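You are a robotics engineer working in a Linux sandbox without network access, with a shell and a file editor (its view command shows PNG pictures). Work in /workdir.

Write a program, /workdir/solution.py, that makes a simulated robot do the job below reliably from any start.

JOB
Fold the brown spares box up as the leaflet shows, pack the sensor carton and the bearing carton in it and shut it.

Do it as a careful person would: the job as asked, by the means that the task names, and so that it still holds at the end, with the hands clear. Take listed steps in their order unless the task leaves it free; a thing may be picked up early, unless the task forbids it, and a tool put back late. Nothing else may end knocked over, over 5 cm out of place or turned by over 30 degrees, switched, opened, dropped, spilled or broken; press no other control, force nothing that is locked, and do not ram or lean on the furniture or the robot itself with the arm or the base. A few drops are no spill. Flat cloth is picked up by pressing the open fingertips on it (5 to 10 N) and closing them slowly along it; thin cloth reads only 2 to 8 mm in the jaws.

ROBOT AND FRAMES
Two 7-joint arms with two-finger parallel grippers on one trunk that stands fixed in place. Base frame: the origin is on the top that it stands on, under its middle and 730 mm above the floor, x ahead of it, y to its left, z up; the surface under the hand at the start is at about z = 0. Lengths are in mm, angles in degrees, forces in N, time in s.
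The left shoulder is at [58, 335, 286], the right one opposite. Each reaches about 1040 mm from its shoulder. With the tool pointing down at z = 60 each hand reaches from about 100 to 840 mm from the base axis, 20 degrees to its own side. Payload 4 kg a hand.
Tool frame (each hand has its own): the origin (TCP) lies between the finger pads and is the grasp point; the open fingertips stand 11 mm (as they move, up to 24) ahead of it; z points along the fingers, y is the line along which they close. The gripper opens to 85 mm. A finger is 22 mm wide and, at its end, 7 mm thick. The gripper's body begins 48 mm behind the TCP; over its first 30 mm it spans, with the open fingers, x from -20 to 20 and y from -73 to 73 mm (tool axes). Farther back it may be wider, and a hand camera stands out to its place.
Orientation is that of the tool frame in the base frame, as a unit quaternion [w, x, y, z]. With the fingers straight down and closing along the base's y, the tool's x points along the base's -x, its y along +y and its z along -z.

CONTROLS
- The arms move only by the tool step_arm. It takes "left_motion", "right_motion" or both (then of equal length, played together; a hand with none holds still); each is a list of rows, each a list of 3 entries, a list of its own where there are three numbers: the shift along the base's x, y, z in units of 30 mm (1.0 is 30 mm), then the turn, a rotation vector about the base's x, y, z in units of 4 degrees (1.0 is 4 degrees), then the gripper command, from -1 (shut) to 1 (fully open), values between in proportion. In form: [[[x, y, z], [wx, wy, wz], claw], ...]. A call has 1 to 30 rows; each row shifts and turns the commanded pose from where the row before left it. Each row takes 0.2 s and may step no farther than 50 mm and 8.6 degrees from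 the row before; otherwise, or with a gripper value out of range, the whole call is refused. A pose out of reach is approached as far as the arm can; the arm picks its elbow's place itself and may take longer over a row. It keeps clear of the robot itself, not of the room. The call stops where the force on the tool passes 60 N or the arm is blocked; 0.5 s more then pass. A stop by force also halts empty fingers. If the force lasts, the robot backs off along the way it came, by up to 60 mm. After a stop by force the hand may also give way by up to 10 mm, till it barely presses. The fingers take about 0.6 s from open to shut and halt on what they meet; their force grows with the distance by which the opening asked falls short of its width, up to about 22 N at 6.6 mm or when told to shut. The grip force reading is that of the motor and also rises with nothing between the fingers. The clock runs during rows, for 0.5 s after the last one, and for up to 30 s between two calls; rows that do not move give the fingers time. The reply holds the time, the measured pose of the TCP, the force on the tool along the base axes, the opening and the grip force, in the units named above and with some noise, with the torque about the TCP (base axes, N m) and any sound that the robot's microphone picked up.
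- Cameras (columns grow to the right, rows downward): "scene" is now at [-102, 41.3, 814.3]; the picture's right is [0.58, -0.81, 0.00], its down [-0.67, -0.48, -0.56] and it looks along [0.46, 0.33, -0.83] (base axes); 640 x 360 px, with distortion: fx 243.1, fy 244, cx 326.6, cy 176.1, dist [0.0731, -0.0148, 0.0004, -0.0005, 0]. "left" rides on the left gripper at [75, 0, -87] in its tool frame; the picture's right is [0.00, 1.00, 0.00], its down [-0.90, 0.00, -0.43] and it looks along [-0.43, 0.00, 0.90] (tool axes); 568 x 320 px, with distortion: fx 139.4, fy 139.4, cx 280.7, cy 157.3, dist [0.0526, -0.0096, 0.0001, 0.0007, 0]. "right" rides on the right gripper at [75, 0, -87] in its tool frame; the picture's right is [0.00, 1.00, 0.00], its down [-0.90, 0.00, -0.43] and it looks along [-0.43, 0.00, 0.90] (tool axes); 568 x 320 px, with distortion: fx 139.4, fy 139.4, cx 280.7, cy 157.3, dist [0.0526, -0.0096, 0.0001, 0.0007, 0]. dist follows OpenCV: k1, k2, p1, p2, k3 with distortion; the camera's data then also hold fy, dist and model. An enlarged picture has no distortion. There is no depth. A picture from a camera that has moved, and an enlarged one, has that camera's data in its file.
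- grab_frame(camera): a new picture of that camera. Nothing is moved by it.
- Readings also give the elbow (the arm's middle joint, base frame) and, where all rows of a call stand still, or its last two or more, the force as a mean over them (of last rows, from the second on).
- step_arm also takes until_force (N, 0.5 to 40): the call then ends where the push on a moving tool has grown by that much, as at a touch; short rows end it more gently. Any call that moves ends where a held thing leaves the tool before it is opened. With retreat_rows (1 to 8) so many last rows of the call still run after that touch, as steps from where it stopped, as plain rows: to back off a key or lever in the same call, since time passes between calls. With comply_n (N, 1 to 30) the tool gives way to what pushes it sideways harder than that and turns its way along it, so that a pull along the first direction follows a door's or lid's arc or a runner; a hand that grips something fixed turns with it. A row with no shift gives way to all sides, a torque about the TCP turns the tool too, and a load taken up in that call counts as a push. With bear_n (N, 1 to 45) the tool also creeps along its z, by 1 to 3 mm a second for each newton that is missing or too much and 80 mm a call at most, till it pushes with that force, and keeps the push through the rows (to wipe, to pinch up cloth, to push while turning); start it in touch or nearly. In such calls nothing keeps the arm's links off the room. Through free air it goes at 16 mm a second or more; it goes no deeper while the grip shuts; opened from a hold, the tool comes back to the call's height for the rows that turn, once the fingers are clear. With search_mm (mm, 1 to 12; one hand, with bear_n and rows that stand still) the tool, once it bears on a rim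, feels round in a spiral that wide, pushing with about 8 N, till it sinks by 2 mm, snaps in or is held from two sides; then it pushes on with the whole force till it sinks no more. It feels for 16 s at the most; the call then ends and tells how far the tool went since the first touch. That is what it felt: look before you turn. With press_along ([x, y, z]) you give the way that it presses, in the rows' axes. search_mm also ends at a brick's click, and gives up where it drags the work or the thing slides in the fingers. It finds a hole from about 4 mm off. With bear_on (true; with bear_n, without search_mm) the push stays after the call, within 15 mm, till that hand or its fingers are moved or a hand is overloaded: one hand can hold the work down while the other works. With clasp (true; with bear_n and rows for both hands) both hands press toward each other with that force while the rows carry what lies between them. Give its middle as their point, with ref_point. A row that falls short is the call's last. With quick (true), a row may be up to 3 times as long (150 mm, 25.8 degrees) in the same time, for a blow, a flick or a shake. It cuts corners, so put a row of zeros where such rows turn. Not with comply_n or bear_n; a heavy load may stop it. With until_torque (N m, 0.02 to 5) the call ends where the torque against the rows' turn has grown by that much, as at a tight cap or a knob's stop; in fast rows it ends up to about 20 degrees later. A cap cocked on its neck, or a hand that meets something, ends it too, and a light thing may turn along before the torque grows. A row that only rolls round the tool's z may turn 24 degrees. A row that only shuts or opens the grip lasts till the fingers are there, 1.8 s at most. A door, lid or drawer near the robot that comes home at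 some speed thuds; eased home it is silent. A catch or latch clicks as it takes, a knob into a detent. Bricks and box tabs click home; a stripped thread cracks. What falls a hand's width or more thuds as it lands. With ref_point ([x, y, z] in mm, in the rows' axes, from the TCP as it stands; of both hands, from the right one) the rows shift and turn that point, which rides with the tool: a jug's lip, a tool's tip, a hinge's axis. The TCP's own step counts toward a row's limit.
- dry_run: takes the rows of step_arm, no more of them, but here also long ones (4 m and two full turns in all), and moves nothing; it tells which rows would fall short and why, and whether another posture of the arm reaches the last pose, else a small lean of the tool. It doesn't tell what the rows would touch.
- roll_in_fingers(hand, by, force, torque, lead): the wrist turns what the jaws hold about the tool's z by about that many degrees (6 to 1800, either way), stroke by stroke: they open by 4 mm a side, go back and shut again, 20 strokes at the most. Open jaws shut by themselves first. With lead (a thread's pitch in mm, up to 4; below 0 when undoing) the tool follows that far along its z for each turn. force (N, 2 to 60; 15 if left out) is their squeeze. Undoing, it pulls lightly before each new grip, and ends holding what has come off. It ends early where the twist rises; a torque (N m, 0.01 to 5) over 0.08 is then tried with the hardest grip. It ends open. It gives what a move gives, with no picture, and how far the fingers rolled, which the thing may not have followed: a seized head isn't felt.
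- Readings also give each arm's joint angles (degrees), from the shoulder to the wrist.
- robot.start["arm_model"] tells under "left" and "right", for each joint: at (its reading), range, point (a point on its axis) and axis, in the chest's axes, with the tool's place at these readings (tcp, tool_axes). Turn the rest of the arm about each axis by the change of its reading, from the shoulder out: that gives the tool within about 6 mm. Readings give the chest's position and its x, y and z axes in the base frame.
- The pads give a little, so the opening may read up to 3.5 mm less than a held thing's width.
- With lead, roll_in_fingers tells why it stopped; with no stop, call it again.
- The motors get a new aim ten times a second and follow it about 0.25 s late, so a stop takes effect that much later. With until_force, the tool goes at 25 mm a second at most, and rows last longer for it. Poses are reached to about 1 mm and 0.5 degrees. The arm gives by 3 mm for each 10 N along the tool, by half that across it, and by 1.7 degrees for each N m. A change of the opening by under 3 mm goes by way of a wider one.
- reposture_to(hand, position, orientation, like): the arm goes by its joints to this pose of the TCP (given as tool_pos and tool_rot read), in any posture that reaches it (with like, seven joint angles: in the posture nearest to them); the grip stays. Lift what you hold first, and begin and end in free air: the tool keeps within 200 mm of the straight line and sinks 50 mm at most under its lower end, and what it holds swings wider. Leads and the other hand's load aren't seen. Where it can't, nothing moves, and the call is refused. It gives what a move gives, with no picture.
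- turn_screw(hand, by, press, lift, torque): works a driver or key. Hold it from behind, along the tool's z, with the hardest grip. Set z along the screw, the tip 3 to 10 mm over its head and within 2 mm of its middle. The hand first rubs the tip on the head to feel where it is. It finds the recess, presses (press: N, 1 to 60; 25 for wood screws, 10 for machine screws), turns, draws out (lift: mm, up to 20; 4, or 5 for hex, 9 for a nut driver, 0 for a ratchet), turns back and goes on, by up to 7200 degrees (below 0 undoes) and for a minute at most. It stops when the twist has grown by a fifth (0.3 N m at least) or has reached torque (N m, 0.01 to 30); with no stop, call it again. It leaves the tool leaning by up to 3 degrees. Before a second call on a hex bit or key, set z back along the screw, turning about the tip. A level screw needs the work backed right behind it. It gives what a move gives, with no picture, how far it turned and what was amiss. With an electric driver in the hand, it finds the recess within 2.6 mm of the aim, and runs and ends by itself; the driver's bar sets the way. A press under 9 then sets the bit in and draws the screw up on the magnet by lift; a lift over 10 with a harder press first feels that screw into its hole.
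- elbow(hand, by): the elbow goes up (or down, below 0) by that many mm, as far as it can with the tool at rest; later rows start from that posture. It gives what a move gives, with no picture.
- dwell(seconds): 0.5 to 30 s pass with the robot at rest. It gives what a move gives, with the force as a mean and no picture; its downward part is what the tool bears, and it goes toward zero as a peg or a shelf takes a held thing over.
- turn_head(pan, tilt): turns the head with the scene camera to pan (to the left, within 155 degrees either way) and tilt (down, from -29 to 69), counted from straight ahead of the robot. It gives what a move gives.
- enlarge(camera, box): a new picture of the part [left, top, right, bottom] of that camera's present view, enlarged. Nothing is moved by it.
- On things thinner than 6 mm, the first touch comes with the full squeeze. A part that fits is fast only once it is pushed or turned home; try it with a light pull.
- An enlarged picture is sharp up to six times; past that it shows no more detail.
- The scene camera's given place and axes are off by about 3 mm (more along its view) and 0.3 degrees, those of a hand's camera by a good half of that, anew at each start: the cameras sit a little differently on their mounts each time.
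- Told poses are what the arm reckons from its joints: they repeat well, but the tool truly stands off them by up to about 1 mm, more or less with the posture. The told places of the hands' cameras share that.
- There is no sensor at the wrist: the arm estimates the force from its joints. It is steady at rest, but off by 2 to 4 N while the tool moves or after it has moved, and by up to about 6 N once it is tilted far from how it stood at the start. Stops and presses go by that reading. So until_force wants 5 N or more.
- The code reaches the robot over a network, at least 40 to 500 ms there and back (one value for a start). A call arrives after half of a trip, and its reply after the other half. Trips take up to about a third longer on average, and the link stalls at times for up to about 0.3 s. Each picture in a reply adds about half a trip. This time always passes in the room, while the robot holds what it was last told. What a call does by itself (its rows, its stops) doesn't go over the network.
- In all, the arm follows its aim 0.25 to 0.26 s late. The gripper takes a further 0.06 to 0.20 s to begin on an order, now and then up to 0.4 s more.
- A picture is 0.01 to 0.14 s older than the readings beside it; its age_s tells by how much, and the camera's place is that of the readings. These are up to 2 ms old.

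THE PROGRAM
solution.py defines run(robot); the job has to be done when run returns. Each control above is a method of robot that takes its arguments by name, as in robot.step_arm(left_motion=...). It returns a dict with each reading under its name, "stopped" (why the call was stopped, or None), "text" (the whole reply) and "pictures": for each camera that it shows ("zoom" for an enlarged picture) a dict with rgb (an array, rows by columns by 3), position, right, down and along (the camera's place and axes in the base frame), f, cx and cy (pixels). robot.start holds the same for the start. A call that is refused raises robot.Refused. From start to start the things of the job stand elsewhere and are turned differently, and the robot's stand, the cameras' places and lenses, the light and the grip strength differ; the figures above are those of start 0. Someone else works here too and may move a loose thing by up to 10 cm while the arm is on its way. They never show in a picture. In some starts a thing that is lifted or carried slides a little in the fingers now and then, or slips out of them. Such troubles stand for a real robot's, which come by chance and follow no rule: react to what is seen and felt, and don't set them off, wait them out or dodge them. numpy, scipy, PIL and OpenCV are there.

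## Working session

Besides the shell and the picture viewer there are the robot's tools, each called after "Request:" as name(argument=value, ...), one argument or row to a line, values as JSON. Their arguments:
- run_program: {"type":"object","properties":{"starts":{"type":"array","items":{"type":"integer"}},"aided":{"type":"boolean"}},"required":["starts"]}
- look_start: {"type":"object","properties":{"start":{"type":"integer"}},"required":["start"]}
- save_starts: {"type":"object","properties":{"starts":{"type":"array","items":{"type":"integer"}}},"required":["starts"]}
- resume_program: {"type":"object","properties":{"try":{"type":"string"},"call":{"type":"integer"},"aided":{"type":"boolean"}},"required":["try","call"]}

Start 0 reads:
time_s: 0.0
left_tool_pos: [413.1, 608.2, 296.2]
left_tool_rot: [0.0, 0.001, 1.0, 0.001]
left_force: [0.0, 0.0, 0.0]
left_ft_torque: [0.0, 0.0, 0.0]
left_gripper_width: 85.3
left_grip_force: 0.0
left_joint angles: [-21.6, 20.6, 24.3, 84.5, -8.5, 76.7, -133.4]
left_elbow: [198.0, 390.9, 679.2]
right_tool_pos: [373.9, 36.8, 289.7]
right_tool_rot: [0.0, 0.0, 1.0, 0.0]
right_force: [0.0, 0.0, 0.0]
right_ft_torque: [0.0, 0.0, 0.0]
right_gripper_width: 85.3
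right_grip_force: 0.1
right_joint angles: [49.3, 24.8, 0.0, 77.8, 0.0, 77.4, 130.8]
right_elbow: [179.0, -200.0, 667.9]
chest position: [0.1, 0.1, 285.9]
chest axes: [[1.0, -0.0002, 0.0], [0.0002, 1.0, 0.0], [0.0, 0.0, 1.0]]
head pan, tilt: [35.4, 55.8]
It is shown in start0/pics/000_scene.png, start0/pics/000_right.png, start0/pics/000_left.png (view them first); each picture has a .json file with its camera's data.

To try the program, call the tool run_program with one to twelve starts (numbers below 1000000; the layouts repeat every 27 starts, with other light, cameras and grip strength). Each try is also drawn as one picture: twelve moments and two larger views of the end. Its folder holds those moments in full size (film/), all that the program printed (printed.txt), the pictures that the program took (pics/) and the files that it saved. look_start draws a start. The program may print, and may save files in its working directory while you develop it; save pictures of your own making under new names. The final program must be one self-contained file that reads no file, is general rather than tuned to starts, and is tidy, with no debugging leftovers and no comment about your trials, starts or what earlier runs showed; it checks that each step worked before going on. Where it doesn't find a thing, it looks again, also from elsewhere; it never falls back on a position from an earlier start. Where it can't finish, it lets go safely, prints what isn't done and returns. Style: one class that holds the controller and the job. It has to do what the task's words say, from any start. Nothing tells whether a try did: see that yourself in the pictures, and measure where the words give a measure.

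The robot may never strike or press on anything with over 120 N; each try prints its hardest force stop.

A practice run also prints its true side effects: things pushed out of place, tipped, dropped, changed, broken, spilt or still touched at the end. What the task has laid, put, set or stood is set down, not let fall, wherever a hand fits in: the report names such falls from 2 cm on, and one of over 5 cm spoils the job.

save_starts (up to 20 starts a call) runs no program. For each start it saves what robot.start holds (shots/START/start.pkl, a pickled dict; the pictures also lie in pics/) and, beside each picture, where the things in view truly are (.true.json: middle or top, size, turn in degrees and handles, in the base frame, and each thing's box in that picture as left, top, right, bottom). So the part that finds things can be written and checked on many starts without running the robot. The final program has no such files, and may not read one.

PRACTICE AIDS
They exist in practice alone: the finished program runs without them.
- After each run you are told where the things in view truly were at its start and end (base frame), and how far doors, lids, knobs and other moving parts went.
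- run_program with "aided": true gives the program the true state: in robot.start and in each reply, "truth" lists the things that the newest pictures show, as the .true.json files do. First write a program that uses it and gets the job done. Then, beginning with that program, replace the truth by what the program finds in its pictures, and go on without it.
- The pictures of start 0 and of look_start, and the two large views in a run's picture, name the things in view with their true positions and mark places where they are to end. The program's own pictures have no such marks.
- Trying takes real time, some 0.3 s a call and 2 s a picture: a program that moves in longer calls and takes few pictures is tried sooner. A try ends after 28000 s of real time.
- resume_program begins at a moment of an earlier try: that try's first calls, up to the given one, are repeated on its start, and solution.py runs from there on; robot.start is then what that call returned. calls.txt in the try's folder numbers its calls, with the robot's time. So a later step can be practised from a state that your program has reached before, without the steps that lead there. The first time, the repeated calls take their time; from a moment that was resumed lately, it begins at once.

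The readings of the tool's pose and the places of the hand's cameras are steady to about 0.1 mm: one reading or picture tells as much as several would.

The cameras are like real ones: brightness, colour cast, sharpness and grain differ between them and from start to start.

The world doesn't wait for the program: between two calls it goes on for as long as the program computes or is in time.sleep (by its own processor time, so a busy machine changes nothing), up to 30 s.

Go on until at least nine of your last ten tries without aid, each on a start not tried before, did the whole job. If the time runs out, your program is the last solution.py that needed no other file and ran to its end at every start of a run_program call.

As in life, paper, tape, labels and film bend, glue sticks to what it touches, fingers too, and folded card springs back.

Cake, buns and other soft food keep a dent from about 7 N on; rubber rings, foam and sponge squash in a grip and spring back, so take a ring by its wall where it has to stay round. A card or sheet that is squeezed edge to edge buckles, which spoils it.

```bash
cd /workdir; ls -laR . | head -60; cat start0/pics/*.json; nproc; free -g; python3 -V
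```

```text
.:
total 16
drwxr-xr-x  4 agent agent 4096 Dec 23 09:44 .
drwxr-xr-x 22 root  root  4096 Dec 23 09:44 ..
drwxr-xr-x  2 agent agent 4096 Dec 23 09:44 pics
drwxr-xr-x  3 agent agent 4096 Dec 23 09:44 start0

./pics:
total 8
drwxr-xr-x 2 agent agent 4096 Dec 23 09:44 .
drwxr-xr-x 4 agent agent 4096 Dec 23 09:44 ..

./start0:
total 12
drwxr-xr-x 3 agent agent 4096 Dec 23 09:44 .
drwxr-xr-x 4 agent agent 4096 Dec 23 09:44 ..
drwxr-xr-x 2 agent agent 4096 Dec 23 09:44 pics

./start0/pics:
total 936
drwxr-xr-x 2 agent agent   4096 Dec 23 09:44 .
drwxr-xr-x 3 agent agent   4096 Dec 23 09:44 ..
-rw-r--r-- 1 agent agent    269 Jan  1  1970 000_left.json
-rw-r--r-- 1 agent agent 254035 Jan  1  1970 000_left.png
-rw-r--r-- 1 agent agent    268 Jan  1  1970 000_right.json
-rw-r--r-- 1 agent agent 294819 Jan  1  1970 000_right.png
-rw-r--r-- 1 agent agent    273 Jan  1  1970 000_scene.json
-rw-r--r-- 1 agent agent 384916 Jan  1  1970 000_scene.png
{"position": [336.4, 608.4, 383.6], "right": [0.002, 1.0, 0.0016], "down": [0.9028, -0.0025, 0.4302], "along": [0.4302, 0.0006, -0.9028], "f": 139.4, "cx": 280.7, "cy": 157.3, "fy": 139.4, "dist": [0.0526, -0.0096, 0.0001, 0.0007, 0], "model": "radial", "age_s": 0.035}{"position": [298.2, 37.2, 375.6], "right": [-0.0008, 1.0, -0.0002], "down": [0.903, 0.0008, 0.4298], "along": [0.4298, 0.0002, -0.903], "f": 139.4, "cx": 280.7, "cy": 157.3, "fy": 139.4, "dist": [0.0526, -0.0096, 0.0001, 0.0007, 0], "model": "radial", "age_s": 0.033}{"position": [-102.0, 41.3, 814.3], "right": [0.5795, -0.815, 0.0], "down": [-0.6744, -0.4795, -0.5614], "along": [0.4576, 0.3254, -0.8275], "f": 243.1, "cx": 326.6, "cy": 176.1, "fy": 244.0, "dist": [0.0731, -0.0148, 0.0004, -0.0005, 0], "model": "radial", "age_s": 0.044}2
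               total        used        free      shared  buff/cache   available
Mem:               3           0           3           0           0           3
Swap:              0           0           0
Python 3.13.15
```

View /workdir/start0/pics/000_scene.png

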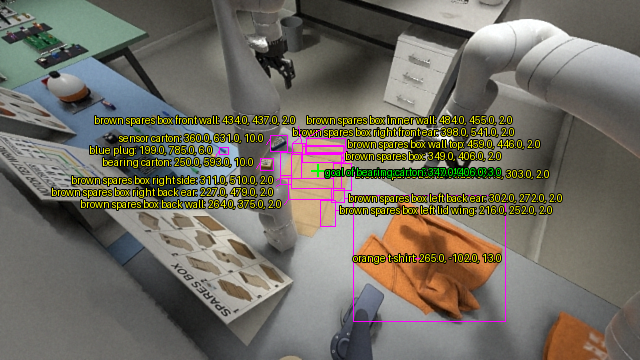

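View /workdir/start0/pics/000_right.png

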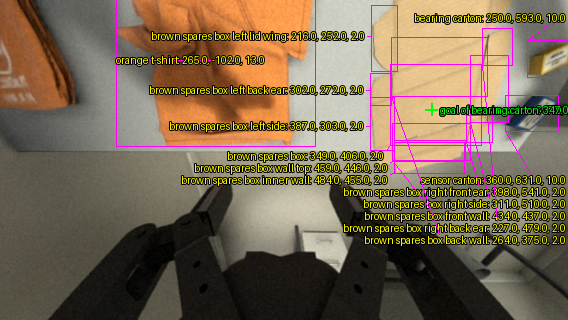

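View /workdir/start0/pics/000_left.png

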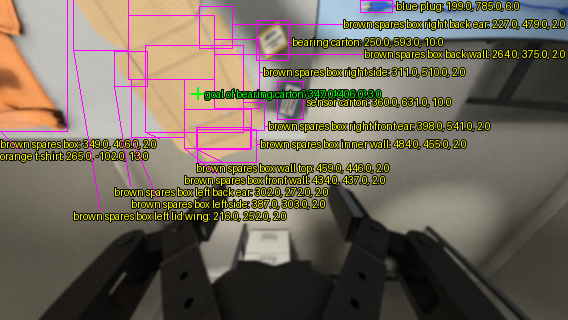

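Request:
save_starts(
  starts=[0,1,2,3,4,5,6,7,8,9,10,11,12,13,14,15,16,17,18,19],
)

```text
shots/0: start.pkl, pics/000_scene.true.json, pics/000_right.true.json, pics/000_left.true.json
shots/1: start.pkl, pics/000_scene.true.json, pics/000_right.true.json, pics/000_left.true.json
shots/2: start.pkl, pics/000_scene.true.json, pics/000_right.true.json, pics/000_left.true.json
shots/3: start.pkl, pics/000_scene.true.json, pics/000_right.true.json, pics/000_left.true.json
shots/4: start.pkl, pics/000_scene.true.json, pics/000_right.true.json, pics/000_left.true.json
shots/5: start.pkl, pics/000_scene.true.json, pics/000_right.true.json, pics/000_left.true.json
shots/6: start.pkl, pics/000_scene.true.json, pics/000_right.true.json, pics/000_left.true.json
shots/7: start.pkl, pics/000_scene.true.json, pics/000_right.true.json, pics/000_left.true.json
shots/8: start.pkl, pics/000_scene.true.json, pics/000_right.true.json, pics/000_left.true.json
shots/9: start.pkl, pics/000_scene.true.json, pics/000_right.true.json, pics/000_left.true.json
shots/10: start.pkl, pics/000_scene.true.json, pics/000_right.true.json, pics/000_left.true.json
shots/11: start.pkl, pics/000_scene.true.json, pics/000_right.true.json, pics/000_left.true.json
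shots/12: start.pkl, pics/000_scene.true.json, pics/000_right.true.json, pics/000_left.true.json
shots/13: start.pkl, pics/000_scene.true.json, pics/000_right.true.json, pics/000_left.true.json
shots/14: start.pkl, pics/000_scene.true.json, pics/000_right.true.json, pics/000_left.true.json
shots/15: start.pkl, pics/000_scene.true.json, pics/000_right.true.json, pics/000_left.true.json
shots/16: start.pkl, pics/000_scene.true.json, pics/000_right.true.json, pics/000_left.true.json
shots/17: start.pkl, pics/000_scene.true.json, pics/000_right.true.json, pics/000_left.true.json
shots/18: start.pkl, pics/000_scene.true.json, pics/000_right.true.json, pics/000_left.true.json
shots/19: start.pkl, pics/000_scene.true.json, pics/000_right.true.json, pics/000_left.true.json
```

Request:
save_starts(
  starts=[20,21,22,23,24,25,26],
)

```text
shots/20: start.pkl, pics/000_scene.true.json, pics/000_right.true.json, pics/000_left.true.json
shots/21: start.pkl, pics/000_scene.true.json, pics/000_right.true.json, pics/000_left.true.json
shots/22: start.pkl, pics/000_scene.true.json, pics/000_right.true.json, pics/000_left.true.json
shots/23: start.pkl, pics/000_scene.true.json, pics/000_right.true.json, pics/000_left.true.json
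shots/24: start.pkl, pics/000_scene.true.json, pics/000_right.true.json, pics/000_left.true.json
shots/25: start.pkl, pics/000_scene.true.json, pics/000_right.true.json, pics/000_left.true.json
shots/26: start.pkl, pics/000_scene.true.json, pics/000_right.true.json, pics/000_left.true.json
```

```bash
cd /workdir; ls shots/0/pics; cat shots/0/pics/000_scene.true.json; echo; python3 -c "
import pickle
d=pickle.load(open('shots/0/start.pkl','rb'))
for k,v in d.items():
    if k=='pictures':
        for c,p in v.items(): print(c,{a:(b if a!='rgb' else b.shape) for a,b in p.items()})
    else: print(k,repr(v))
"
```

```text
000_left.json
000_left.png
000_left.true.json
000_right.json
000_right.png
000_right.true.json
000_scene.json
000_scene.png
000_scene.true.json
{"time_s": 0.0, "things": [{"name": "brown spares box", "centre": [349.0, 406.0, 2.0], "size": [173.0, 133.0, 3.0], "yaw": 110.0, "tilt": 0, "foot_top_z": [0.0, 3.0], "box": [291, 154, 341, 188]}, {"name": "sensor carton", "centre": [360.0, 631.0, 10.0], "size": [72.0, 44.0, 19.0], "yaw": 164.0, "tilt": 0, "foot_top_z": [0.0, 19.0], "box": [270, 135, 287, 151]}, {"name": "brown spares box inside", "top": [347.0, 406.0, 3.0], "size": [146.0, 96.0], "yaw": 110.0}, {"name": "bearing carton", "centre": [250.0, 593.0, 10.0], "size": [50.0, 40.0, 20.0], "yaw": -62.0, "tilt": 0, "foot_top_z": [0.0, 20.0], "box": [260, 158, 273, 170]}, {"name": "brown spares box right front ear", "centre": [398.0, 541.0, 2.0], "handles": [[421.0, 545.0, 2.0]], "moves": "turns", "axis": [0.34, -0.94, 0.0], "pivot": [370.0, 532.0, 2.0], "now": -0.0, "shut_open": [90.0, 0.0], "box": [292, 143, 305, 154]}, {"name": "orange t-shirt", "centre": [265.0, -102.0, 13.0], "corners": [[442.0, -277.0, 8.0], [434.0, 63.0, 16.0], [131.0, 96.0, 7.0], [169.0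, -230.0, 14.0]], "top_z": 71.0, "own_corners": [[434.0, 63.0, 16.0], [442.0, -277.0, 8.0], [223.0, -230.0, 1.0], [125.0, 86.0, 5.0]], "lies_open": 0.55, "neck": [162.0, -194.0, 2.0], "box": [353, 195, 505, 321]}, {"name": "brown spares box right side", "centre": [311.0, 510.0, 2.0], "moves": "turns", "axis": [0.94, 0.34, 0.0], "pivot": [319.0, 487.0, 2.0], "now": 0.0, "shut_open": [90.0, 0.0], "box": [280, 152, 301, 178]}, {"name": "brown spares box wall top", "centre": [459.0, 446.0, 2.0], "moves": "turns", "axis": [0.34, -0.94, 0.0], "pivot": [456.0, 445.0, 2.0], "now": -0.0, "shut_open": [90.0, 0.0], "box": [306, 145, 343, 153]}, {"name": "brown spares box inner wall", "centre": [484.0, 455.0, 2.0], "handles": [[498.0, 461.0, 2.0]], "moves": "turns", "axis": [0.34, -0.94, 0.0], "pivot": [462.0, 447.0, 2.0], "now": -0.0, "shut_open": [90.0, 0.0], "box": [306, 138, 345, 152]}, {"name": "brown spares box front wall", "centre": [434.0, 437.0, 2.0], "moves": "turns", "axis": [0.34, -0.94, 0.0], "pivot": [411.0, 429.0, 2.0], "now": -0.0, "shut_open": [90.0, 0.0], "box": [302, 146, 343, 162]}, {"name": "brown spares box right back ear", "centre": [227.0, 479.0, 2.0], "handles": [[210.0, 468.0, 2.0]], "moves": "turns", "axis": [-0.34, 0.94, 0.0], "pivot": [252.0, 489.0, 2.0], "now": 0.0, "shut_open": [90.0, 0.0], "box": [280, 175, 291, 184]}, {"name": "brown spares box left back ear", "centre": [302.0, 272.0, 2.0], "handles": [[280.0, 274.0, 2.0]], "moves": "turns", "axis": [-0.34, 0.94, 0.0], "pivot": [327.0, 280.0, 2.0], "now": 0.0, "shut_open": [90.0, 0.0], "box": [331, 188, 344, 202]}, {"name": "brown spares box left side", "centre": [387.0, 303.0, 2.0], "moves": "turns", "axis": [-0.94, -0.34, 0.0], "pivot": [378.0, 325.0, 2.0], "now": 0.0, "shut_open": [90.0, 0.0], "box":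 [333, 163, 351, 190]}, {"name": "brown spares box left lid wing", "centre": [216.0, 252.0, 2.0], "handles": [[210.0, 235.0, 2.0]], "moves": "turns", "axis": [-0.94, -0.34, 0.0], "pivot": [212.0, 269.0, 2.0], "now": 0.0, "shut_open": [90.0, 0.0], "box": [320, 200, 335, 226]}, {"name": "brown spares box back wall", "centre": [264.0, 375.0, 2.0], "moves": "turns", "axis": [-0.34, 0.94, 0.0], "pivot": [286.0, 383.0, 2.0], "now": -0.0, "shut_open": [90.0, 0.0], "box": [288, 178, 333, 199]}, {"name": "blue plug", "centre": [199.0, 785.0, 6.0], "size": [12.0, 12.0, 46.0], "yaw": -90.0, "tilt": 90, "foot_top_z": [0.0, 12.0], "box": [219, 147, 228, 154]}]}
stopped None
text 'time_s: 0.0\nleft_tool_pos: [413.1, 608.2, 296.2]\nleft_tool_rot: [0.0, 0.001, 1.0, 0.001]\nleft_force: [0.0, 0.0, 0.0]\nleft_ft_torque: [0.0, 0.0, 0.0]\nleft_gripper_width: 85.3\nleft_grip_force: 0.0\nleft_joint angles: [-21.6, 20.6, 24.3, 84.5, -8.5, 76.7, -133.4]\nleft_elbow: [198.0, 390.9, 679.2]\nright_tool_pos: [373.9, 36.8, 289.7]\nright_tool_rot: [0.0, 0.0, 1.0, 0.0]\nright_force: [0.0, 0.0, 0.0]\nright_ft_torque: [0.0, 0.0, 0.0]\nright_gripper_width: 85.3\nright_grip_force: 0.1\nright_joint angles: [49.3, 24.8, 0.0, 77.8, 0.0, 77.4, 130.8]\nright_elbow: [179.0, -200.0, 667.9]\nchest position: [0.1, 0.1, 285.9]\nchest axes: [[1.0, -0.0002, 0.0], [0.0002, 1.0, 0.0], [0.0, 0.0, 1.0]]\nhead pan, tilt: [35.4, 55.8]'
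time_s 0.0
left_tool_pos [413.1, 608.2, 296.2]
left_tool_rot [0.0, 0.001, 1.0, 0.001]
left_force [0.0, 0.0, 0.0]
left_ft_torque [0.0, 0.0, 0.0]
left_gripper_width 85.3
left_grip_force 0.0
left_joint angles [-21.6, 20.6, 24.3, 84.5, -8.5, 76.7, -133.4]
left_elbow [198.0, 390.9, 679.2]
right_tool_pos [373.9, 36.8, 289.7]
right_tool_rot [0.0, 0.0, 1.0, 0.0]
right_force [0.0, 0.0, 0.0]
right_ft_torque [0.0, 0.0, 0.0]
right_gripper_width 85.3
right_grip_force 0.1
right_joint angles [49.3, 24.8, 0.0, 77.8, 0.0, 77.4, 130.8]
right_elbow [179.0, -200.0, 667.9]
chest position [0.1, 0.1, 285.9]
chest axes [[1.0, -0.0002, 0.0], [0.0002, 1.0, 0.0], [0.0, 0.0, 1.0]]
head pan, tilt [35.4, 55.8]
scene {'position': array([-102. ,   41.3,  814.3]), 'right': array([ 0.5795, -0.815 ,  0.    ]), 'down': array([-0.6744, -0.4795, -0.5614]), 'along': array([ 0.4576,  0.3254, -0.8275]), 'f': 243.1, 'cx': 326.6, 'cy': 176.1, 'fy': 244.0, 'dist': array([ 0.0731, -0.0148,  0.0004, -0.0005,  0.    ]), 'model': 'radial', 'age_s': 0.044, 'rgb': (360, 640, 3)}
right {'position': array([298.2,  37.2, 375.6]), 'right': array([-8.e-04,  1.e+00, -2.e-04]), 'down': array([9.030e-01, 8.000e-04, 4.298e-01]), 'along': array([ 4.298e-01,  2.000e-04, -9.030e-01]), 'f': 139.4, 'cx': 280.7, 'cy': 157.3, 'fy': 139.4, 'dist': array([ 0.0526, -0.0096,  0.0001,  0.0007,  0.    ]), 'model': 'radial', 'age_s': 0.033, 'rgb': (320, 568, 3)}
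left {'position': array([336.4, 608.4, 383.6]), 'right': array([0.002 , 1.    , 0.0016]), 'down': array([ 0.9028, -0.0025,  0.4302]), 'along': array([ 4.302e-01,  6.000e-04, -9.028e-01]), 'f': 139.4, 'cx': 280.7, 'cy': 157.3, 'fy': 139.4, 'dist': array([ 0.0526, -0.0096,  0.0001,  0.0007,  0.    ]), 'model': 'radial', 'age_s': 0.035, 'rgb': (320, 568, 3)}
arm_model {'left': {'at': [-21.57, 20.57, 24.33, 84.52, -8.51, 76.7, -133.44], 'range': [[-175.0, 175.0], [-126.0, 126.0], [-175.0, 175.0], [2.0, 145.0], [-175.0, 175.0], [-117.0, 117.0], [-175.0, 175.0]], 'point': [[60.0, 330.0, -128.3], [58.0, 335.0, 0.0], [124.4, 368.1, 197.0], [197.6, 390.8, 393.1], [341.7, 533.4, 344.3], [412.8, 608.0, 320.1], [413.0, 608.1, 152.6]], 'axis': [[0.0, 0.0, -1.0], [-0.3676, 0.93, 0.0], [0.3267, 0.1291, 0.9363], [-0.6936, 0.7057, 0.1447], [0.6703, 0.7058, -0.2292], [-0.725, 0.6887, 0.0007], [0.0001, 0.0011, -1.0]], 'slides': [False, False, False, False, False, False, False], 'tcp': [413.0, 608.3, 10.6], 'tool_axes': [[-1.0, 0.0015, -0.0001], [0.0015, 1.0, 0.0011], [0.0001, 0.0011, -1.0]]}, 'right': {'at': [49.26, 24.77, -0.04, 77.82, 0.02, 77.43, 130.75], 'range': [[-175.0, 175.0], [-126.0, 126.0], [-175.0, 175.0], [2.0, 145.0], [-175.0, 175.0], [-117.0, 117.0], [-175.0, 175.0]], 'point': [[60.0, -330.0, -128.3], [64.1, -333.5, 0.0], [126.4, -270.9, 191.1], [179.1, -199.9, 382.1], [307.0, -41.6, 336.6], [374.2, 36.9, 313.5], [374.1, 37.0, 146.1]], 'axis': [[0.0, 0.0, 1.0], [-0.7577, 0.6526, 0.0], [-0.2735, -0.3175, -0.908], [-0.7581, 0.6522, 0.0003], [-0.6364, -0.7399, 0.2181], [-0.7581, 0.6521, 0.0], [0.0002, 0.0003, 1.0]], 'slides': [False, False, False, False, False, False, False], 'tcp': [374.0, 36.9, 4.0], 'tool_axes': [[-1.0, -0.0009, 0.0002], [-0.0009, 1.0, -0.0003], [-0.0002, -0.0003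, -1.0]]}}
```

View /workdir/shots/0/pics/000_scene.png

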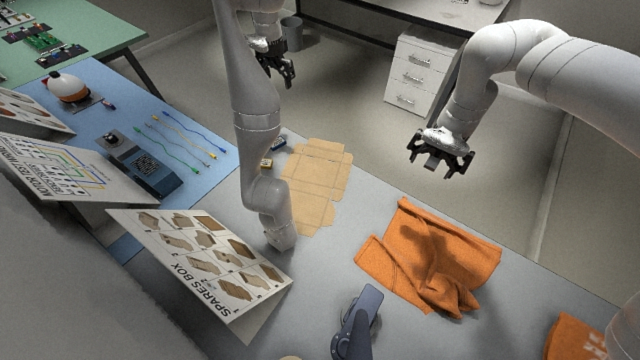

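```bash
cd /workdir; python3 -c "
import json,pickle,glob,cv2,numpy as np
for s in range(27):
    T={}
    for c in ['scene','left','right']:
        for t in json.load(open(f'shots/{s}/pics/000_{c}.true.json'))['things']: T[t['name']]=t
    d=pickle.load(open(f'shots/{s}/start.pkl','rb'))
    b=T.get('brown spares box')
    print(s,'box',b and (b['centre'],b['size'],b['yaw']),'in',T.get('brown spares box inside',{}).get('size'), 'L',d['left_tool_pos'],'R',d['right_tool_pos'],d['head pan, tilt'])
    for n,t in T.items():
        if not n.startswith('brown spares'): print('     ',n,t.get('centre'),t.get('size'),t.get('yaw'))
ims=[cv2.imread(f'shots/{s}/pics/000_scene.png') for s in range(27)]
for k in range(3):
    g=ims[k*9:k*9+9]
    for i,m in enumerate(g): cv2.putText(m,str(k*9+i),(5,25),0,0.9,(0,255,255),2)
    cv2.imwrite(f'pics/m{k}.png',np.vstack([np.hstack(g[r*3:r*3+3]) for r in range(3)]))
"
```

```text
0 box ([349.0, 406.0, 2.0], [173.0, 133.0, 3.0], 110.0) in [146.0, 96.0] L [413.1, 608.2, 296.2] R [373.9, 36.8, 289.7] [35.4, 55.8]
      sensor carton [360.0, 631.0, 10.0] [72.0, 44.0, 19.0] 164.0
      bearing carton [250.0, 593.0, 10.0] [50.0, 40.0, 20.0] -62.0
      orange t-shirt [265.0, -102.0, 13.0] None None
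      blue plug [199.0, 785.0, 6.0] [12.0, 12.0, 46.0] -90.0
1 box ([325.0, 319.0, 2.0], [173.0, 133.0, 3.0], 103.0) in [146.0, 96.0] L [446.3, 605.5, 238.8] R [376.1, 18.5, 327.5] [37.7, 63.9]
      sensor carton [428.0, 523.0, 10.0] [72.0, 44.0, 19.0] -90.0
      bearing carton [224.0, 538.0, 10.0] [50.0, 40.0, 20.0] -60.0
      blue plug [199.0, 685.0, 6.0] [12.0, 12.0, 46.0] -90.0
      yellow plug [154.0, 695.0, 6.0] [12.0, 12.0, 46.0] -90.0
      orange t-shirt [265.0, -202.0, 13.0] None None
2 box ([311.0, 401.0, 2.0], [173.0, 133.0, 3.0], 97.0) in [146.0, 96.0] L [64.6, 801.3, 246.0] R [375.9, 18.9, 342.0] [52.2, 55.6]
      sensor carton [291.0, 626.0, 10.0] [72.0, 44.0, 19.0] 7.0
      bearing carton [135.0, 612.0, 10.0] [50.0, 40.0, 20.0] 130.0
      green plug [64.0, 791.0, 6.0] [12.0, 12.0, 46.0] -90.0
      grey plug [109.0, 782.0, 6.0] [12.0, 12.0, 44.0] 90.0
      yellow plug [154.0, 795.0, 6.0] [12.0, 12.0, 46.0] -90.0
      blue plug [199.0, 785.0, 6.0] [12.0, 12.0, 46.0] -90.0
      wiring chart [-194.0, 985.0, 133.0] [420.0, 193.0, 265.0] 90.0
      orange t-shirt [265.0, -102.0, 13.0] None None
3 box ([284.0, 398.0, 2.0], [173.0, 133.0, 3.0], 126.0) in [146.0, 96.0] L [208.1, 781.6, 240.9] R [374.1, 44.2, 325.2] [22.6, 49.0]
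      sensor carton [299.0, 611.0, 10.0] [72.0, 44.0, 19.0] -108.0
      bearing carton [203.0, 598.0, 10.0] [50.0, 40.0, 20.0] 17.0
      blue plug [199.0, 785.0, 6.0] [12.0, 12.0, 46.0] -90.0
      yellow plug [154.0, 795.0, 6.0] [12.0, 12.0, 46.0] -90.0
      grey plug [109.0, 782.0, 6.0] [12.0, 12.0, 44.0] 90.0
      green plug [64.0, 791.0, 6.0] [12.0, 12.0, 46.0] -90.0
      orange t-shirt [265.0, -102.0, 13.0] None None
4 box ([266.0, 344.0, 2.0], [173.0, 133.0, 3.0], 97.0) in [146.0, 96.0] L [206.5, 781.0, 272.6] R [370.8, 60.9, 318.4] [34.4, 57.5]
      sensor carton [407.0, 539.0, 10.0] [72.0, 44.0, 19.0] 15.0
      bearing carton [196.0, 549.0, 10.0] [50.0, 40.0, 20.0] -25.0
      yellow plug [204.0, 745.0, 6.0] [12.0, 12.0, 46.0] -90.0
      blue plug [249.0, 735.0, 6.0] [12.0, 12.0, 46.0] -90.0
      grey plug [159.0, 732.0, 6.0] [12.0, 12.0, 44.0] 90.0
      green plug [114.0, 741.0, 6.0] [12.0, 12.0, 46.0] -90.0
      orange t-shirt [315.0, -152.0, 13.0] None None
      wiring chart [-145.0, 935.0, 133.0] [420.0, 193.0, 265.0] 90.0
5 box ([358.0, 335.0, 2.0], [173.0, 133.0, 3.0], 70.0) in [146.0, 96.0] L [206.7, 781.4, 247.2] R [375.9, 13.6, 292.8] [33.5, 53.7]
      sensor carton [413.0, 555.0, 10.0] [72.0, 44.0, 19.0] -152.0
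      bearing carton [215.0, 561.0, 10.0] [50.0, 40.0, 20.0] 70.0
      yellow plug [204.0, 745.0, 6.0] [12.0, 12.0, 46.0] -90.0
      blue plug [249.0, 735.0, 6.0] [12.0, 12.0, 46.0] -90.0
      grey plug [159.0, 732.0, 6.0] [12.0, 12.0, 44.0] 90.0
      green plug [114.0, 741.0, 6.0] [12.0, 12.0, 46.0] -90.0
      orange t-shirt [315.0, -152.0, 13.0] None None
      wiring chart [-145.0, 935.0, 133.0] [420.0, 193.0, 265.0] 90.0
6 box ([238.0, 401.0, 2.0], [173.0, 133.0, 3.0], 69.0) in [146.0, 96.0] L [171.3, 661.9, 305.9] R [372.8, 50.0, 259.4] [34.8, 59.3]
      sensor carton [311.0, 572.0, 10.0] [72.0, 44.0, 19.0] 21.0
      bearing carton [225.0, 608.0, 10.0] [50.0, 40.0, 20.0] -111.0
      orange t-shirt [265.0, -102.0, 13.0] None None
      blue plug [199.0, 785.0, 6.0] [12.0, 12.0, 46.0] -90.0
      grey plug [109.0, 782.0, 6.0] [12.0, 12.0, 44.0] 90.0
      yellow plug [154.0, 795.0, 6.0] [12.0, 12.0, 46.0] -90.0
      green plug [64.0, 791.0, 6.0] [12.0, 12.0, 46.0] -90.0
7 box ([224.0, 334.0, 2.0], [173.0, 133.0, 3.0], -123.0) in [146.0, 96.0] L [65.0, 801.4, 243.8] R [374.6, 29.4, 262.3] [35.2, 56.6]
      sensor carton [122.0, 617.0, 10.0] [72.0, 44.0, 19.0] 106.0
      bearing carton [314.0, 647.0, 10.0] [50.0, 40.0, 20.0] -158.0
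      green plug [64.0, 791.0, 6.0] [12.0, 12.0, 46.0] -90.0
      grey plug [109.0, 782.0, 6.0] [12.0, 12.0, 44.0] 90.0
      yellow plug [154.0, 795.0, 6.0] [12.0, 12.0, 46.0] -90.0
      blue plug [199.0, 785.0, 6.0] [12.0, 12.0, 46.0] -90.0
      orange t-shirt [265.0, -102.0, 13.0] None None
      wiring chart [-195.0, 985.0, 133.0] [420.0, 193.0, 265.0] 90.0
8 box ([385.0, 344.0, 2.0], [173.0, 133.0, 3.0], -173.0) in [146.0, 96.0] L [356.1, 543.3, 252.9] R [376.2, 8.2, 290.0] [51.2, 55.0]
      sensor carton [445.0, 574.0, 10.0] [72.0, 44.0, 19.0] 24.0
      bearing carton [247.0, 550.0, 10.0] [50.0, 40.0, 20.0] 144.0
      orange t-shirt [315.0, -152.0, 13.0] None None
      blue plug [249.0, 735.0, 6.0] [12.0, 12.0, 46.0] -90.0
9 box ([336.0, 346.0, 2.0], [173.0, 133.0, 3.0], 83.0) in [146.0, 96.0] L [62.5, 677.1, 338.0] R [373.1, 46.4, 337.2] [45.2, 43.3]
      sensor carton [391.0, 533.0, 10.0] [72.0, 44.0, 19.0] 100.0
      bearing carton [199.0, 516.0, 10.0] [50.0, 40.0, 20.0] 44.0
      green plug [64.0, 691.0, 6.0] [12.0, 12.0, 46.0] -90.0
      grey plug [109.0, 682.0, 6.0] [12.0, 12.0, 44.0] 90.0
      yellow plug [154.0, 695.0, 6.0] [12.0, 12.0, 46.0] -90.0
      blue plug [199.0, 685.0, 6.0] [12.0, 12.0, 46.0] -90.0
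      wiring chart [-195.0, 885.0, 133.0] [420.0, 193.0, 265.0] 90.0
      orange t-shirt [265.0, -202.0, 13.0] None None
10 box ([248.0, 264.0, 2.0], [173.0, 133.0, 3.0], 63.0) in [146.0, 96.0] L [425.8, 620.7, 251.2] R [370.3, 66.9, 238.8] [18.3, 57.4]
      sensor carton [341.0, 461.0, 10.0] [72.0, 44.0, 19.0] 177.0
      bearing carton [217.0, 521.0, 10.0] [50.0, 40.0, 20.0] -130.0
      blue plug [199.0, 685.0, 6.0] [12.0, 12.0, 46.0] -90.0
      orange t-shirt [265.0, -202.0, 13.0] None None
      yellow plug [154.0, 695.0, 6.0] [12.0, 12.0, 46.0] -90.0
11 box ([320.0, 314.0, 2.0], [173.0, 133.0, 3.0], 85.0) in [146.0, 96.0] L [361.4, 512.3, 341.0] R [370.7, 65.2, 284.6] [43.6, 57.8]
      sensor carton [229.0, 518.0, 10.0] [72.0, 44.0, 19.0] 53.0
      bearing carton [396.0, 543.0, 10.0] [50.0, 40.0, 20.0] 164.0
      orange t-shirt [265.0, -202.0, 13.0] None None
12 box ([245.0, 293.0, 2.0], [173.0, 133.0, 3.0], 53.0) in [146.0, 96.0] L [470.8, 586.8, 234.1] R [375.6, 19.6, 271.5] [39.4, 58.7]
      sensor carton [373.0, 486.0, 10.0] [72.0, 44.0, 19.0] -22.0
      bearing carton [224.0, 504.0, 10.0] [50.0, 40.0, 20.0] 115.0
      orange t-shirt [265.0, -202.0, 13.0] None None
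      blue plug [199.0, 685.0, 6.0] [12.0, 12.0, 46.0] -90.0
      yellow plug [154.0, 695.0, 6.0] [12.0, 12.0, 46.0] -90.0
13 box ([341.0, 329.0, 2.0], [173.0, 133.0, 3.0], 73.0) in [146.0, 96.0] L [417.6, 559.1, 282.3] R [370.9, 62.2, 246.3] [28.3, 57.4]
      sensor carton [368.0, 504.0, 10.0] [72.0, 44.0, 19.0] -68.0
      bearing carton [264.0, 516.0, 10.0] [50.0, 40.0, 20.0] 160.0
      orange t-shirt [265.0, -202.0, 13.0] None None
      blue plug [199.0, 685.0, 6.0] [12.0, 12.0, 46.0] -90.0
14 box ([289.0, 302.0, 2.0], [173.0, 133.0, 3.0], 69.0) in [146.0, 96.0] L [446.4, 513.9, 337.1] R [375.6, 21.3, 249.0] [35.1, 51.9]
      sensor carton [373.0, 486.0, 10.0] [72.0, 44.0, 19.0] 73.0
      bearing carton [228.0, 516.0, 10.0] [50.0, 40.0, 20.0] -27.0
      orange t-shirt [265.0, -202.0, 13.0] None None
15 box ([353.0, 336.0, 2.0], [173.0, 133.0, 3.0], -157.0) in [146.0, 96.0] L [206.9, 780.9, 283.2] R [374.8, 28.2, 275.6] [39.7, 59.5]
      sensor carton [363.0, 630.0, 10.0] [72.0, 44.0, 19.0] 30.0
      bearing carton [222.0, 619.0, 10.0] [50.0, 40.0, 20.0] -157.0
      orange t-shirt [315.0, -52.0, 13.0] None None
      yellow plug [204.0, 845.0, 6.0] [12.0, 12.0, 46.0] -90.0
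      blue plug [249.0, 835.0, 6.0] [12.0, 12.0, 46.0] -90.0
      grey plug [159.0, 832.0, 6.0] [12.0, 12.0, 44.0] 90.0
      green plug [114.0, 841.0, 6.0] [12.0, 12.0, 46.0] -90.0
16 box ([274.0, 430.0, 2.0], [173.0, 133.0, 3.0], 97.0) in [146.0, 96.0] L [64.8, 801.5, 256.6] R [372.0, 57.2, 247.1] [60.8, 63.4]
      sensor carton [383.0, 605.0, 10.0] [72.0, 44.0, 19.0] 125.0
      bearing carton [154.0, 602.0, 10.0] [50.0, 40.0, 20.0] -9.0
      green plug [64.0, 791.0, 6.0] [12.0, 12.0, 46.0] -90.0
      grey plug [109.0, 782.0, 6.0] [12.0, 12.0, 44.0] 90.0
      yellow plug [154.0, 795.0, 6.0] [12.0, 12.0, 46.0] -90.0
      blue plug [199.0, 785.0, 6.0] [12.0, 12.0, 46.0] -90.0
      orange t-shirt [265.0, -102.0, 13.0] None None
      wiring chart [-194.0, 985.0, 133.0] [420.0, 193.0, 265.0] 90.0
17 box ([236.0, 316.0, 2.0], [173.0, 133.0, 3.0], 129.0) in [146.0, 96.0] L [64.6, 800.6, 284.5] R [375.5, 27.2, 307.5] [59.9, 66.3]
      sensor carton [392.0, 507.0, 10.0] [72.0, 44.0, 19.0] 113.0
      bearing carton [184.0, 515.0, 10.0] [50.0, 40.0, 20.0] 55.0
      green plug [64.0, 691.0, 6.0] [12.0, 12.0, 46.0] -90.0
      grey plug [109.0, 682.0, 6.0] [12.0, 12.0, 44.0] 90.0
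      yellow plug [154.0, 695.0, 6.0] [12.0, 12.0, 46.0] -90.0
      blue plug [199.0, 685.0, 6.0] [12.0, 12.0, 46.0] -90.0
      wiring chart [-195.0, 885.0, 133.0] [420.0, 193.0, 265.0] 90.0
      orange t-shirt [265.0, -202.0, 13.0] None None
18 box ([233.0, 321.0, 2.0], [173.0, 133.0, 3.0], -140.0) in [146.0, 96.0] L [70.0, 805.2, 279.4] R [375.7, 21.5, 333.2] [40.9, 56.9]
      sensor carton [351.0, 516.0, 10.0] [72.0, 44.0, 19.0] -11.0
      bearing carton [177.0, 593.0, 10.0] [50.0, 40.0, 20.0] 30.0
      green plug [64.0, 791.0, 6.0] [12.0, 12.0, 46.0] -90.0
      grey plug [109.0, 782.0, 6.0] [12.0, 12.0, 44.0] 90.0
      yellow plug [154.0, 795.0, 6.0] [12.0, 12.0, 46.0] -90.0
      blue plug [199.0, 785.0, 6.0] [12.0, 12.0, 46.0] -90.0
      orange t-shirt [265.0, -102.0, 13.0] None None
      wiring chart [-194.0, 985.0, 133.0] [420.0, 193.0, 265.0] 90.0
19 box ([216.0, 183.0, 2.0], [173.0, 133.0, 3.0], 103.0) in [146.0, 96.0] L [447.2, 604.9, 274.6] R [376.0, 13.6, 341.4] [27.7, 68.1]
      sensor carton [346.0, 400.0, 10.0] [72.0, 44.0, 19.0] -75.0
      bearing carton [209.0, 412.0, 10.0] [50.0, 40.0, 20.0] -56.0
      blue plug [199.0, 585.0, 6.0] [12.0, 12.0, 46.0] -90.0
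      yellow plug [154.0, 595.0, 6.0] [12.0, 12.0, 46.0] -90.0
      grey plug [109.0, 582.0, 6.0] [12.0, 12.0, 44.0] 90.0
20 box ([287.0, 287.0, 2.0], [173.0, 133.0, 3.0], 97.0) in [146.0, 96.0] L [442.0, 609.2, 274.0] R [374.0, 38.4, 263.1] [31.1, 58.8]
      sensor carton [373.0, 516.0, 10.0] [72.0, 44.0, 19.0] -104.0
      bearing carton [244.0, 548.0, 10.0] [50.0, 40.0, 20.0] 176.0
      orange t-shirt [265.0, -202.0, 13.0] None None
      blue plug [199.0, 685.0, 6.0] [12.0, 12.0, 46.0] -90.0
21 box ([313.0, 411.0, 2.0], [173.0, 133.0, 3.0], 90.0) in [146.0, 96.0] L [64.9, 801.6, 251.8] R [370.4, 64.0, 310.2] [45.1, 43.3]
      sensor carton [125.0, 610.0, 10.0] [72.0, 44.0, 19.0] 38.0
      bearing carton [258.0, 617.0, 10.0] [50.0, 40.0, 20.0] -88.0
      green plug [64.0, 791.0, 6.0] [12.0, 12.0, 46.0] -90.0
      grey plug [109.0, 782.0, 6.0] [12.0, 12.0, 44.0] 90.0
      yellow plug [154.0, 795.0, 6.0] [12.0, 12.0, 46.0] -90.0
      blue plug [199.0, 785.0, 6.0] [12.0, 12.0, 46.0] -90.0
      wiring chart [-194.0, 985.0, 133.0] [420.0, 193.0, 265.0] 90.0
      orange t-shirt [265.0, -102.0, 13.0] None None
22 box ([304.0, 346.0, 2.0], [173.0, 133.0, 3.0], 98.0) in [146.0, 96.0] L [63.4, 677.4, 335.1] R [375.4, 13.0, 327.5] [37.0, 48.4]
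      sensor carton [269.0, 534.0, 10.0] [72.0, 44.0, 19.0] 25.0
      bearing carton [168.0, 625.0, 10.0] [50.0, 40.0, 20.0] -48.0
      green plug [114.0, 741.0, 6.0] [12.0, 12.0, 46.0] -90.0
      grey plug [159.0, 732.0, 6.0] [12.0, 12.0, 44.0] 90.0
      orange t-shirt [315.0, -152.0, 13.0] None None
      yellow plug [204.0, 745.0, 6.0] [12.0, 12.0, 46.0] -90.0
      blue plug [249.0, 735.0, 6.0] [12.0, 12.0, 46.0] -90.0
      wiring chart [-145.0, 935.0, 133.0] [420.0, 193.0, 265.0] 90.0
      box leaflet [-118.0, 399.0, 133.0] [420.0, 193.0, 265.0] 92.0
23 box ([308.0, 391.0, 2.0], [173.0, 133.0, 3.0], 118.0) in [146.0, 96.0] L [62.0, 677.0, 333.6] R [375.8, 23.5, 241.2] [28.9, 49.5]
      sensor carton [215.0, 590.0, 10.0] [72.0, 44.0, 19.0] 35.0
      bearing carton [78.0, 609.0, 10.0] [50.0, 40.0, 20.0] 136.0
      orange t-shirt [265.0, -102.0, 13.0] None None
      grey plug [109.0, 782.0, 6.0] [12.0, 12.0, 44.0] 90.0
      green plug [64.0, 791.0, 6.0] [12.0, 12.0, 46.0] -90.0
      yellow plug [154.0, 795.0, 6.0] [12.0, 12.0, 46.0] -90.0
      blue plug [199.0, 785.0, 6.0] [12.0, 12.0, 46.0] -90.0
      box leaflet [-143.0, 449.0, 133.0] [420.0, 193.0, 265.0] 92.0
24 box ([298.0, 419.0, 2.0], [173.0, 133.0, 3.0], 115.0) in [146.0, 96.0] L [68.9, 805.4, 244.3] R [375.7, 12.5, 332.7] [37.9, 57.2]
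      sensor carton [373.0, 620.0, 10.0] [72.0, 44.0, 19.0] 67.0
      bearing carton [174.0, 605.0, 10.0] [50.0, 40.0, 20.0] 67.0
      green plug [64.0, 791.0, 6.0] [12.0, 12.0, 46.0] -90.0
      grey plug [109.0, 782.0, 6.0] [12.0, 12.0, 44.0] 90.0
      yellow plug [154.0, 795.0, 6.0] [12.0, 12.0, 46.0] -90.0
      blue plug [199.0, 785.0, 6.0] [12.0, 12.0, 46.0] -90.0
      wiring chart [-195.0, 985.0, 133.0] [420.0, 193.0, 265.0] 90.0
      orange t-shirt [265.0, -102.0, 13.0] None None
      box leaflet [-133.0, 435.0, 133.0] [420.0, 193.0, 265.0] 87.0
25 box ([233.0, 223.0, 2.0], [173.0, 133.0, 3.0], 139.0) in [146.0, 96.0] L [408.2, 429.9, 342.0] R [371.0, 64.1, 263.1] [60.3, 57.8]
      sensor carton [359.0, 444.0, 10.0] [72.0, 44.0, 19.0] 22.0
      bearing carton [361.0, 539.0, 10.0] [50.0, 40.0, 20.0] -98.0
      orange t-shirt [265.0, -202.0, 13.0] None None
26 box ([245.0, 416.0, 2.0], [173.0, 133.0, 3.0], 79.0) in [146.0, 96.0] L [206.3, 780.9, 256.7] R [370.6, 63.6, 327.9] [34.5, 57.6]
      sensor carton [368.0, 609.0, 10.0] [72.0, 44.0, 19.0] -178.0
      bearing carton [191.0, 590.0, 10.0] [50.0, 40.0, 20.0] -96.0
      blue plug [199.0, 785.0, 6.0] [12.0, 12.0, 46.0] -90.0
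      yellow plug [154.0, 795.0, 6.0] [12.0, 12.0, 46.0] -90.0
      grey plug [109.0, 782.0, 6.0] [12.0, 12.0, 44.0] 90.0
      green plug [64.0, 791.0, 6.0] [12.0, 12.0, 46.0] -90.0
      orange t-shirt [265.0, -102.0, 13.0] None None
```

View /workdir/pics/m0.png

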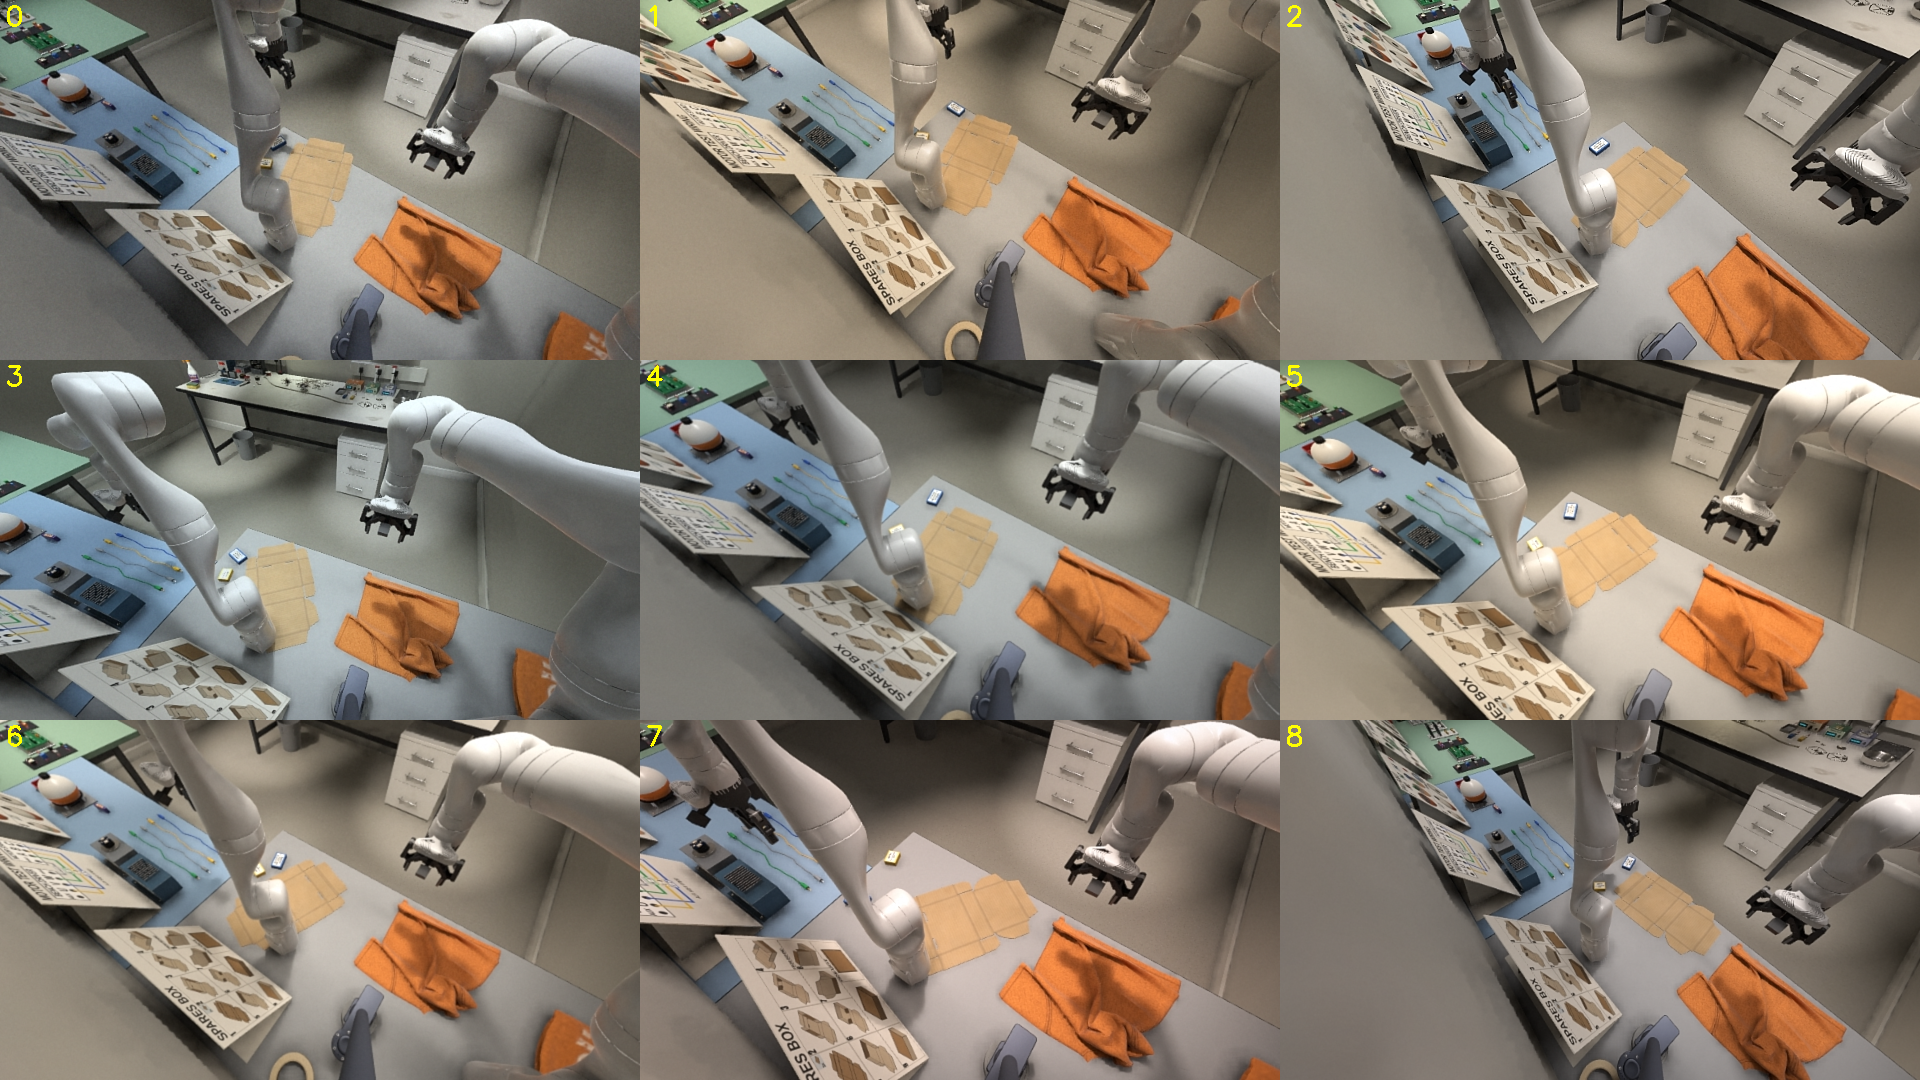

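```bash
cd /workdir; cat > solution.py <<'EOF'
import numpy as np, json
def run(robot):
    print(json.dumps(robot.start.get("truth"), default=str))
    print([k for k in robot.start], [m for m in dir(robot) if not m.startswith('_')])
    r = robot.turn_head(pan=95, tilt=60)
    print(r["text"]); print(r.keys())
    r = robot.grab_frame(camera="scene")
    for box in ([200,90,440,270],[230,120,350,188],[320,120,440,188],[230,180,350,248],[320,180,440,248]):
        r = robot.enlarge(camera="scene", box=box)
        print(r["text"], {k:(v if k!='rgb' else v.shape) for k,v in r["pictures"]["zoom"].items()})
EOF
```

```text
(no output)
```

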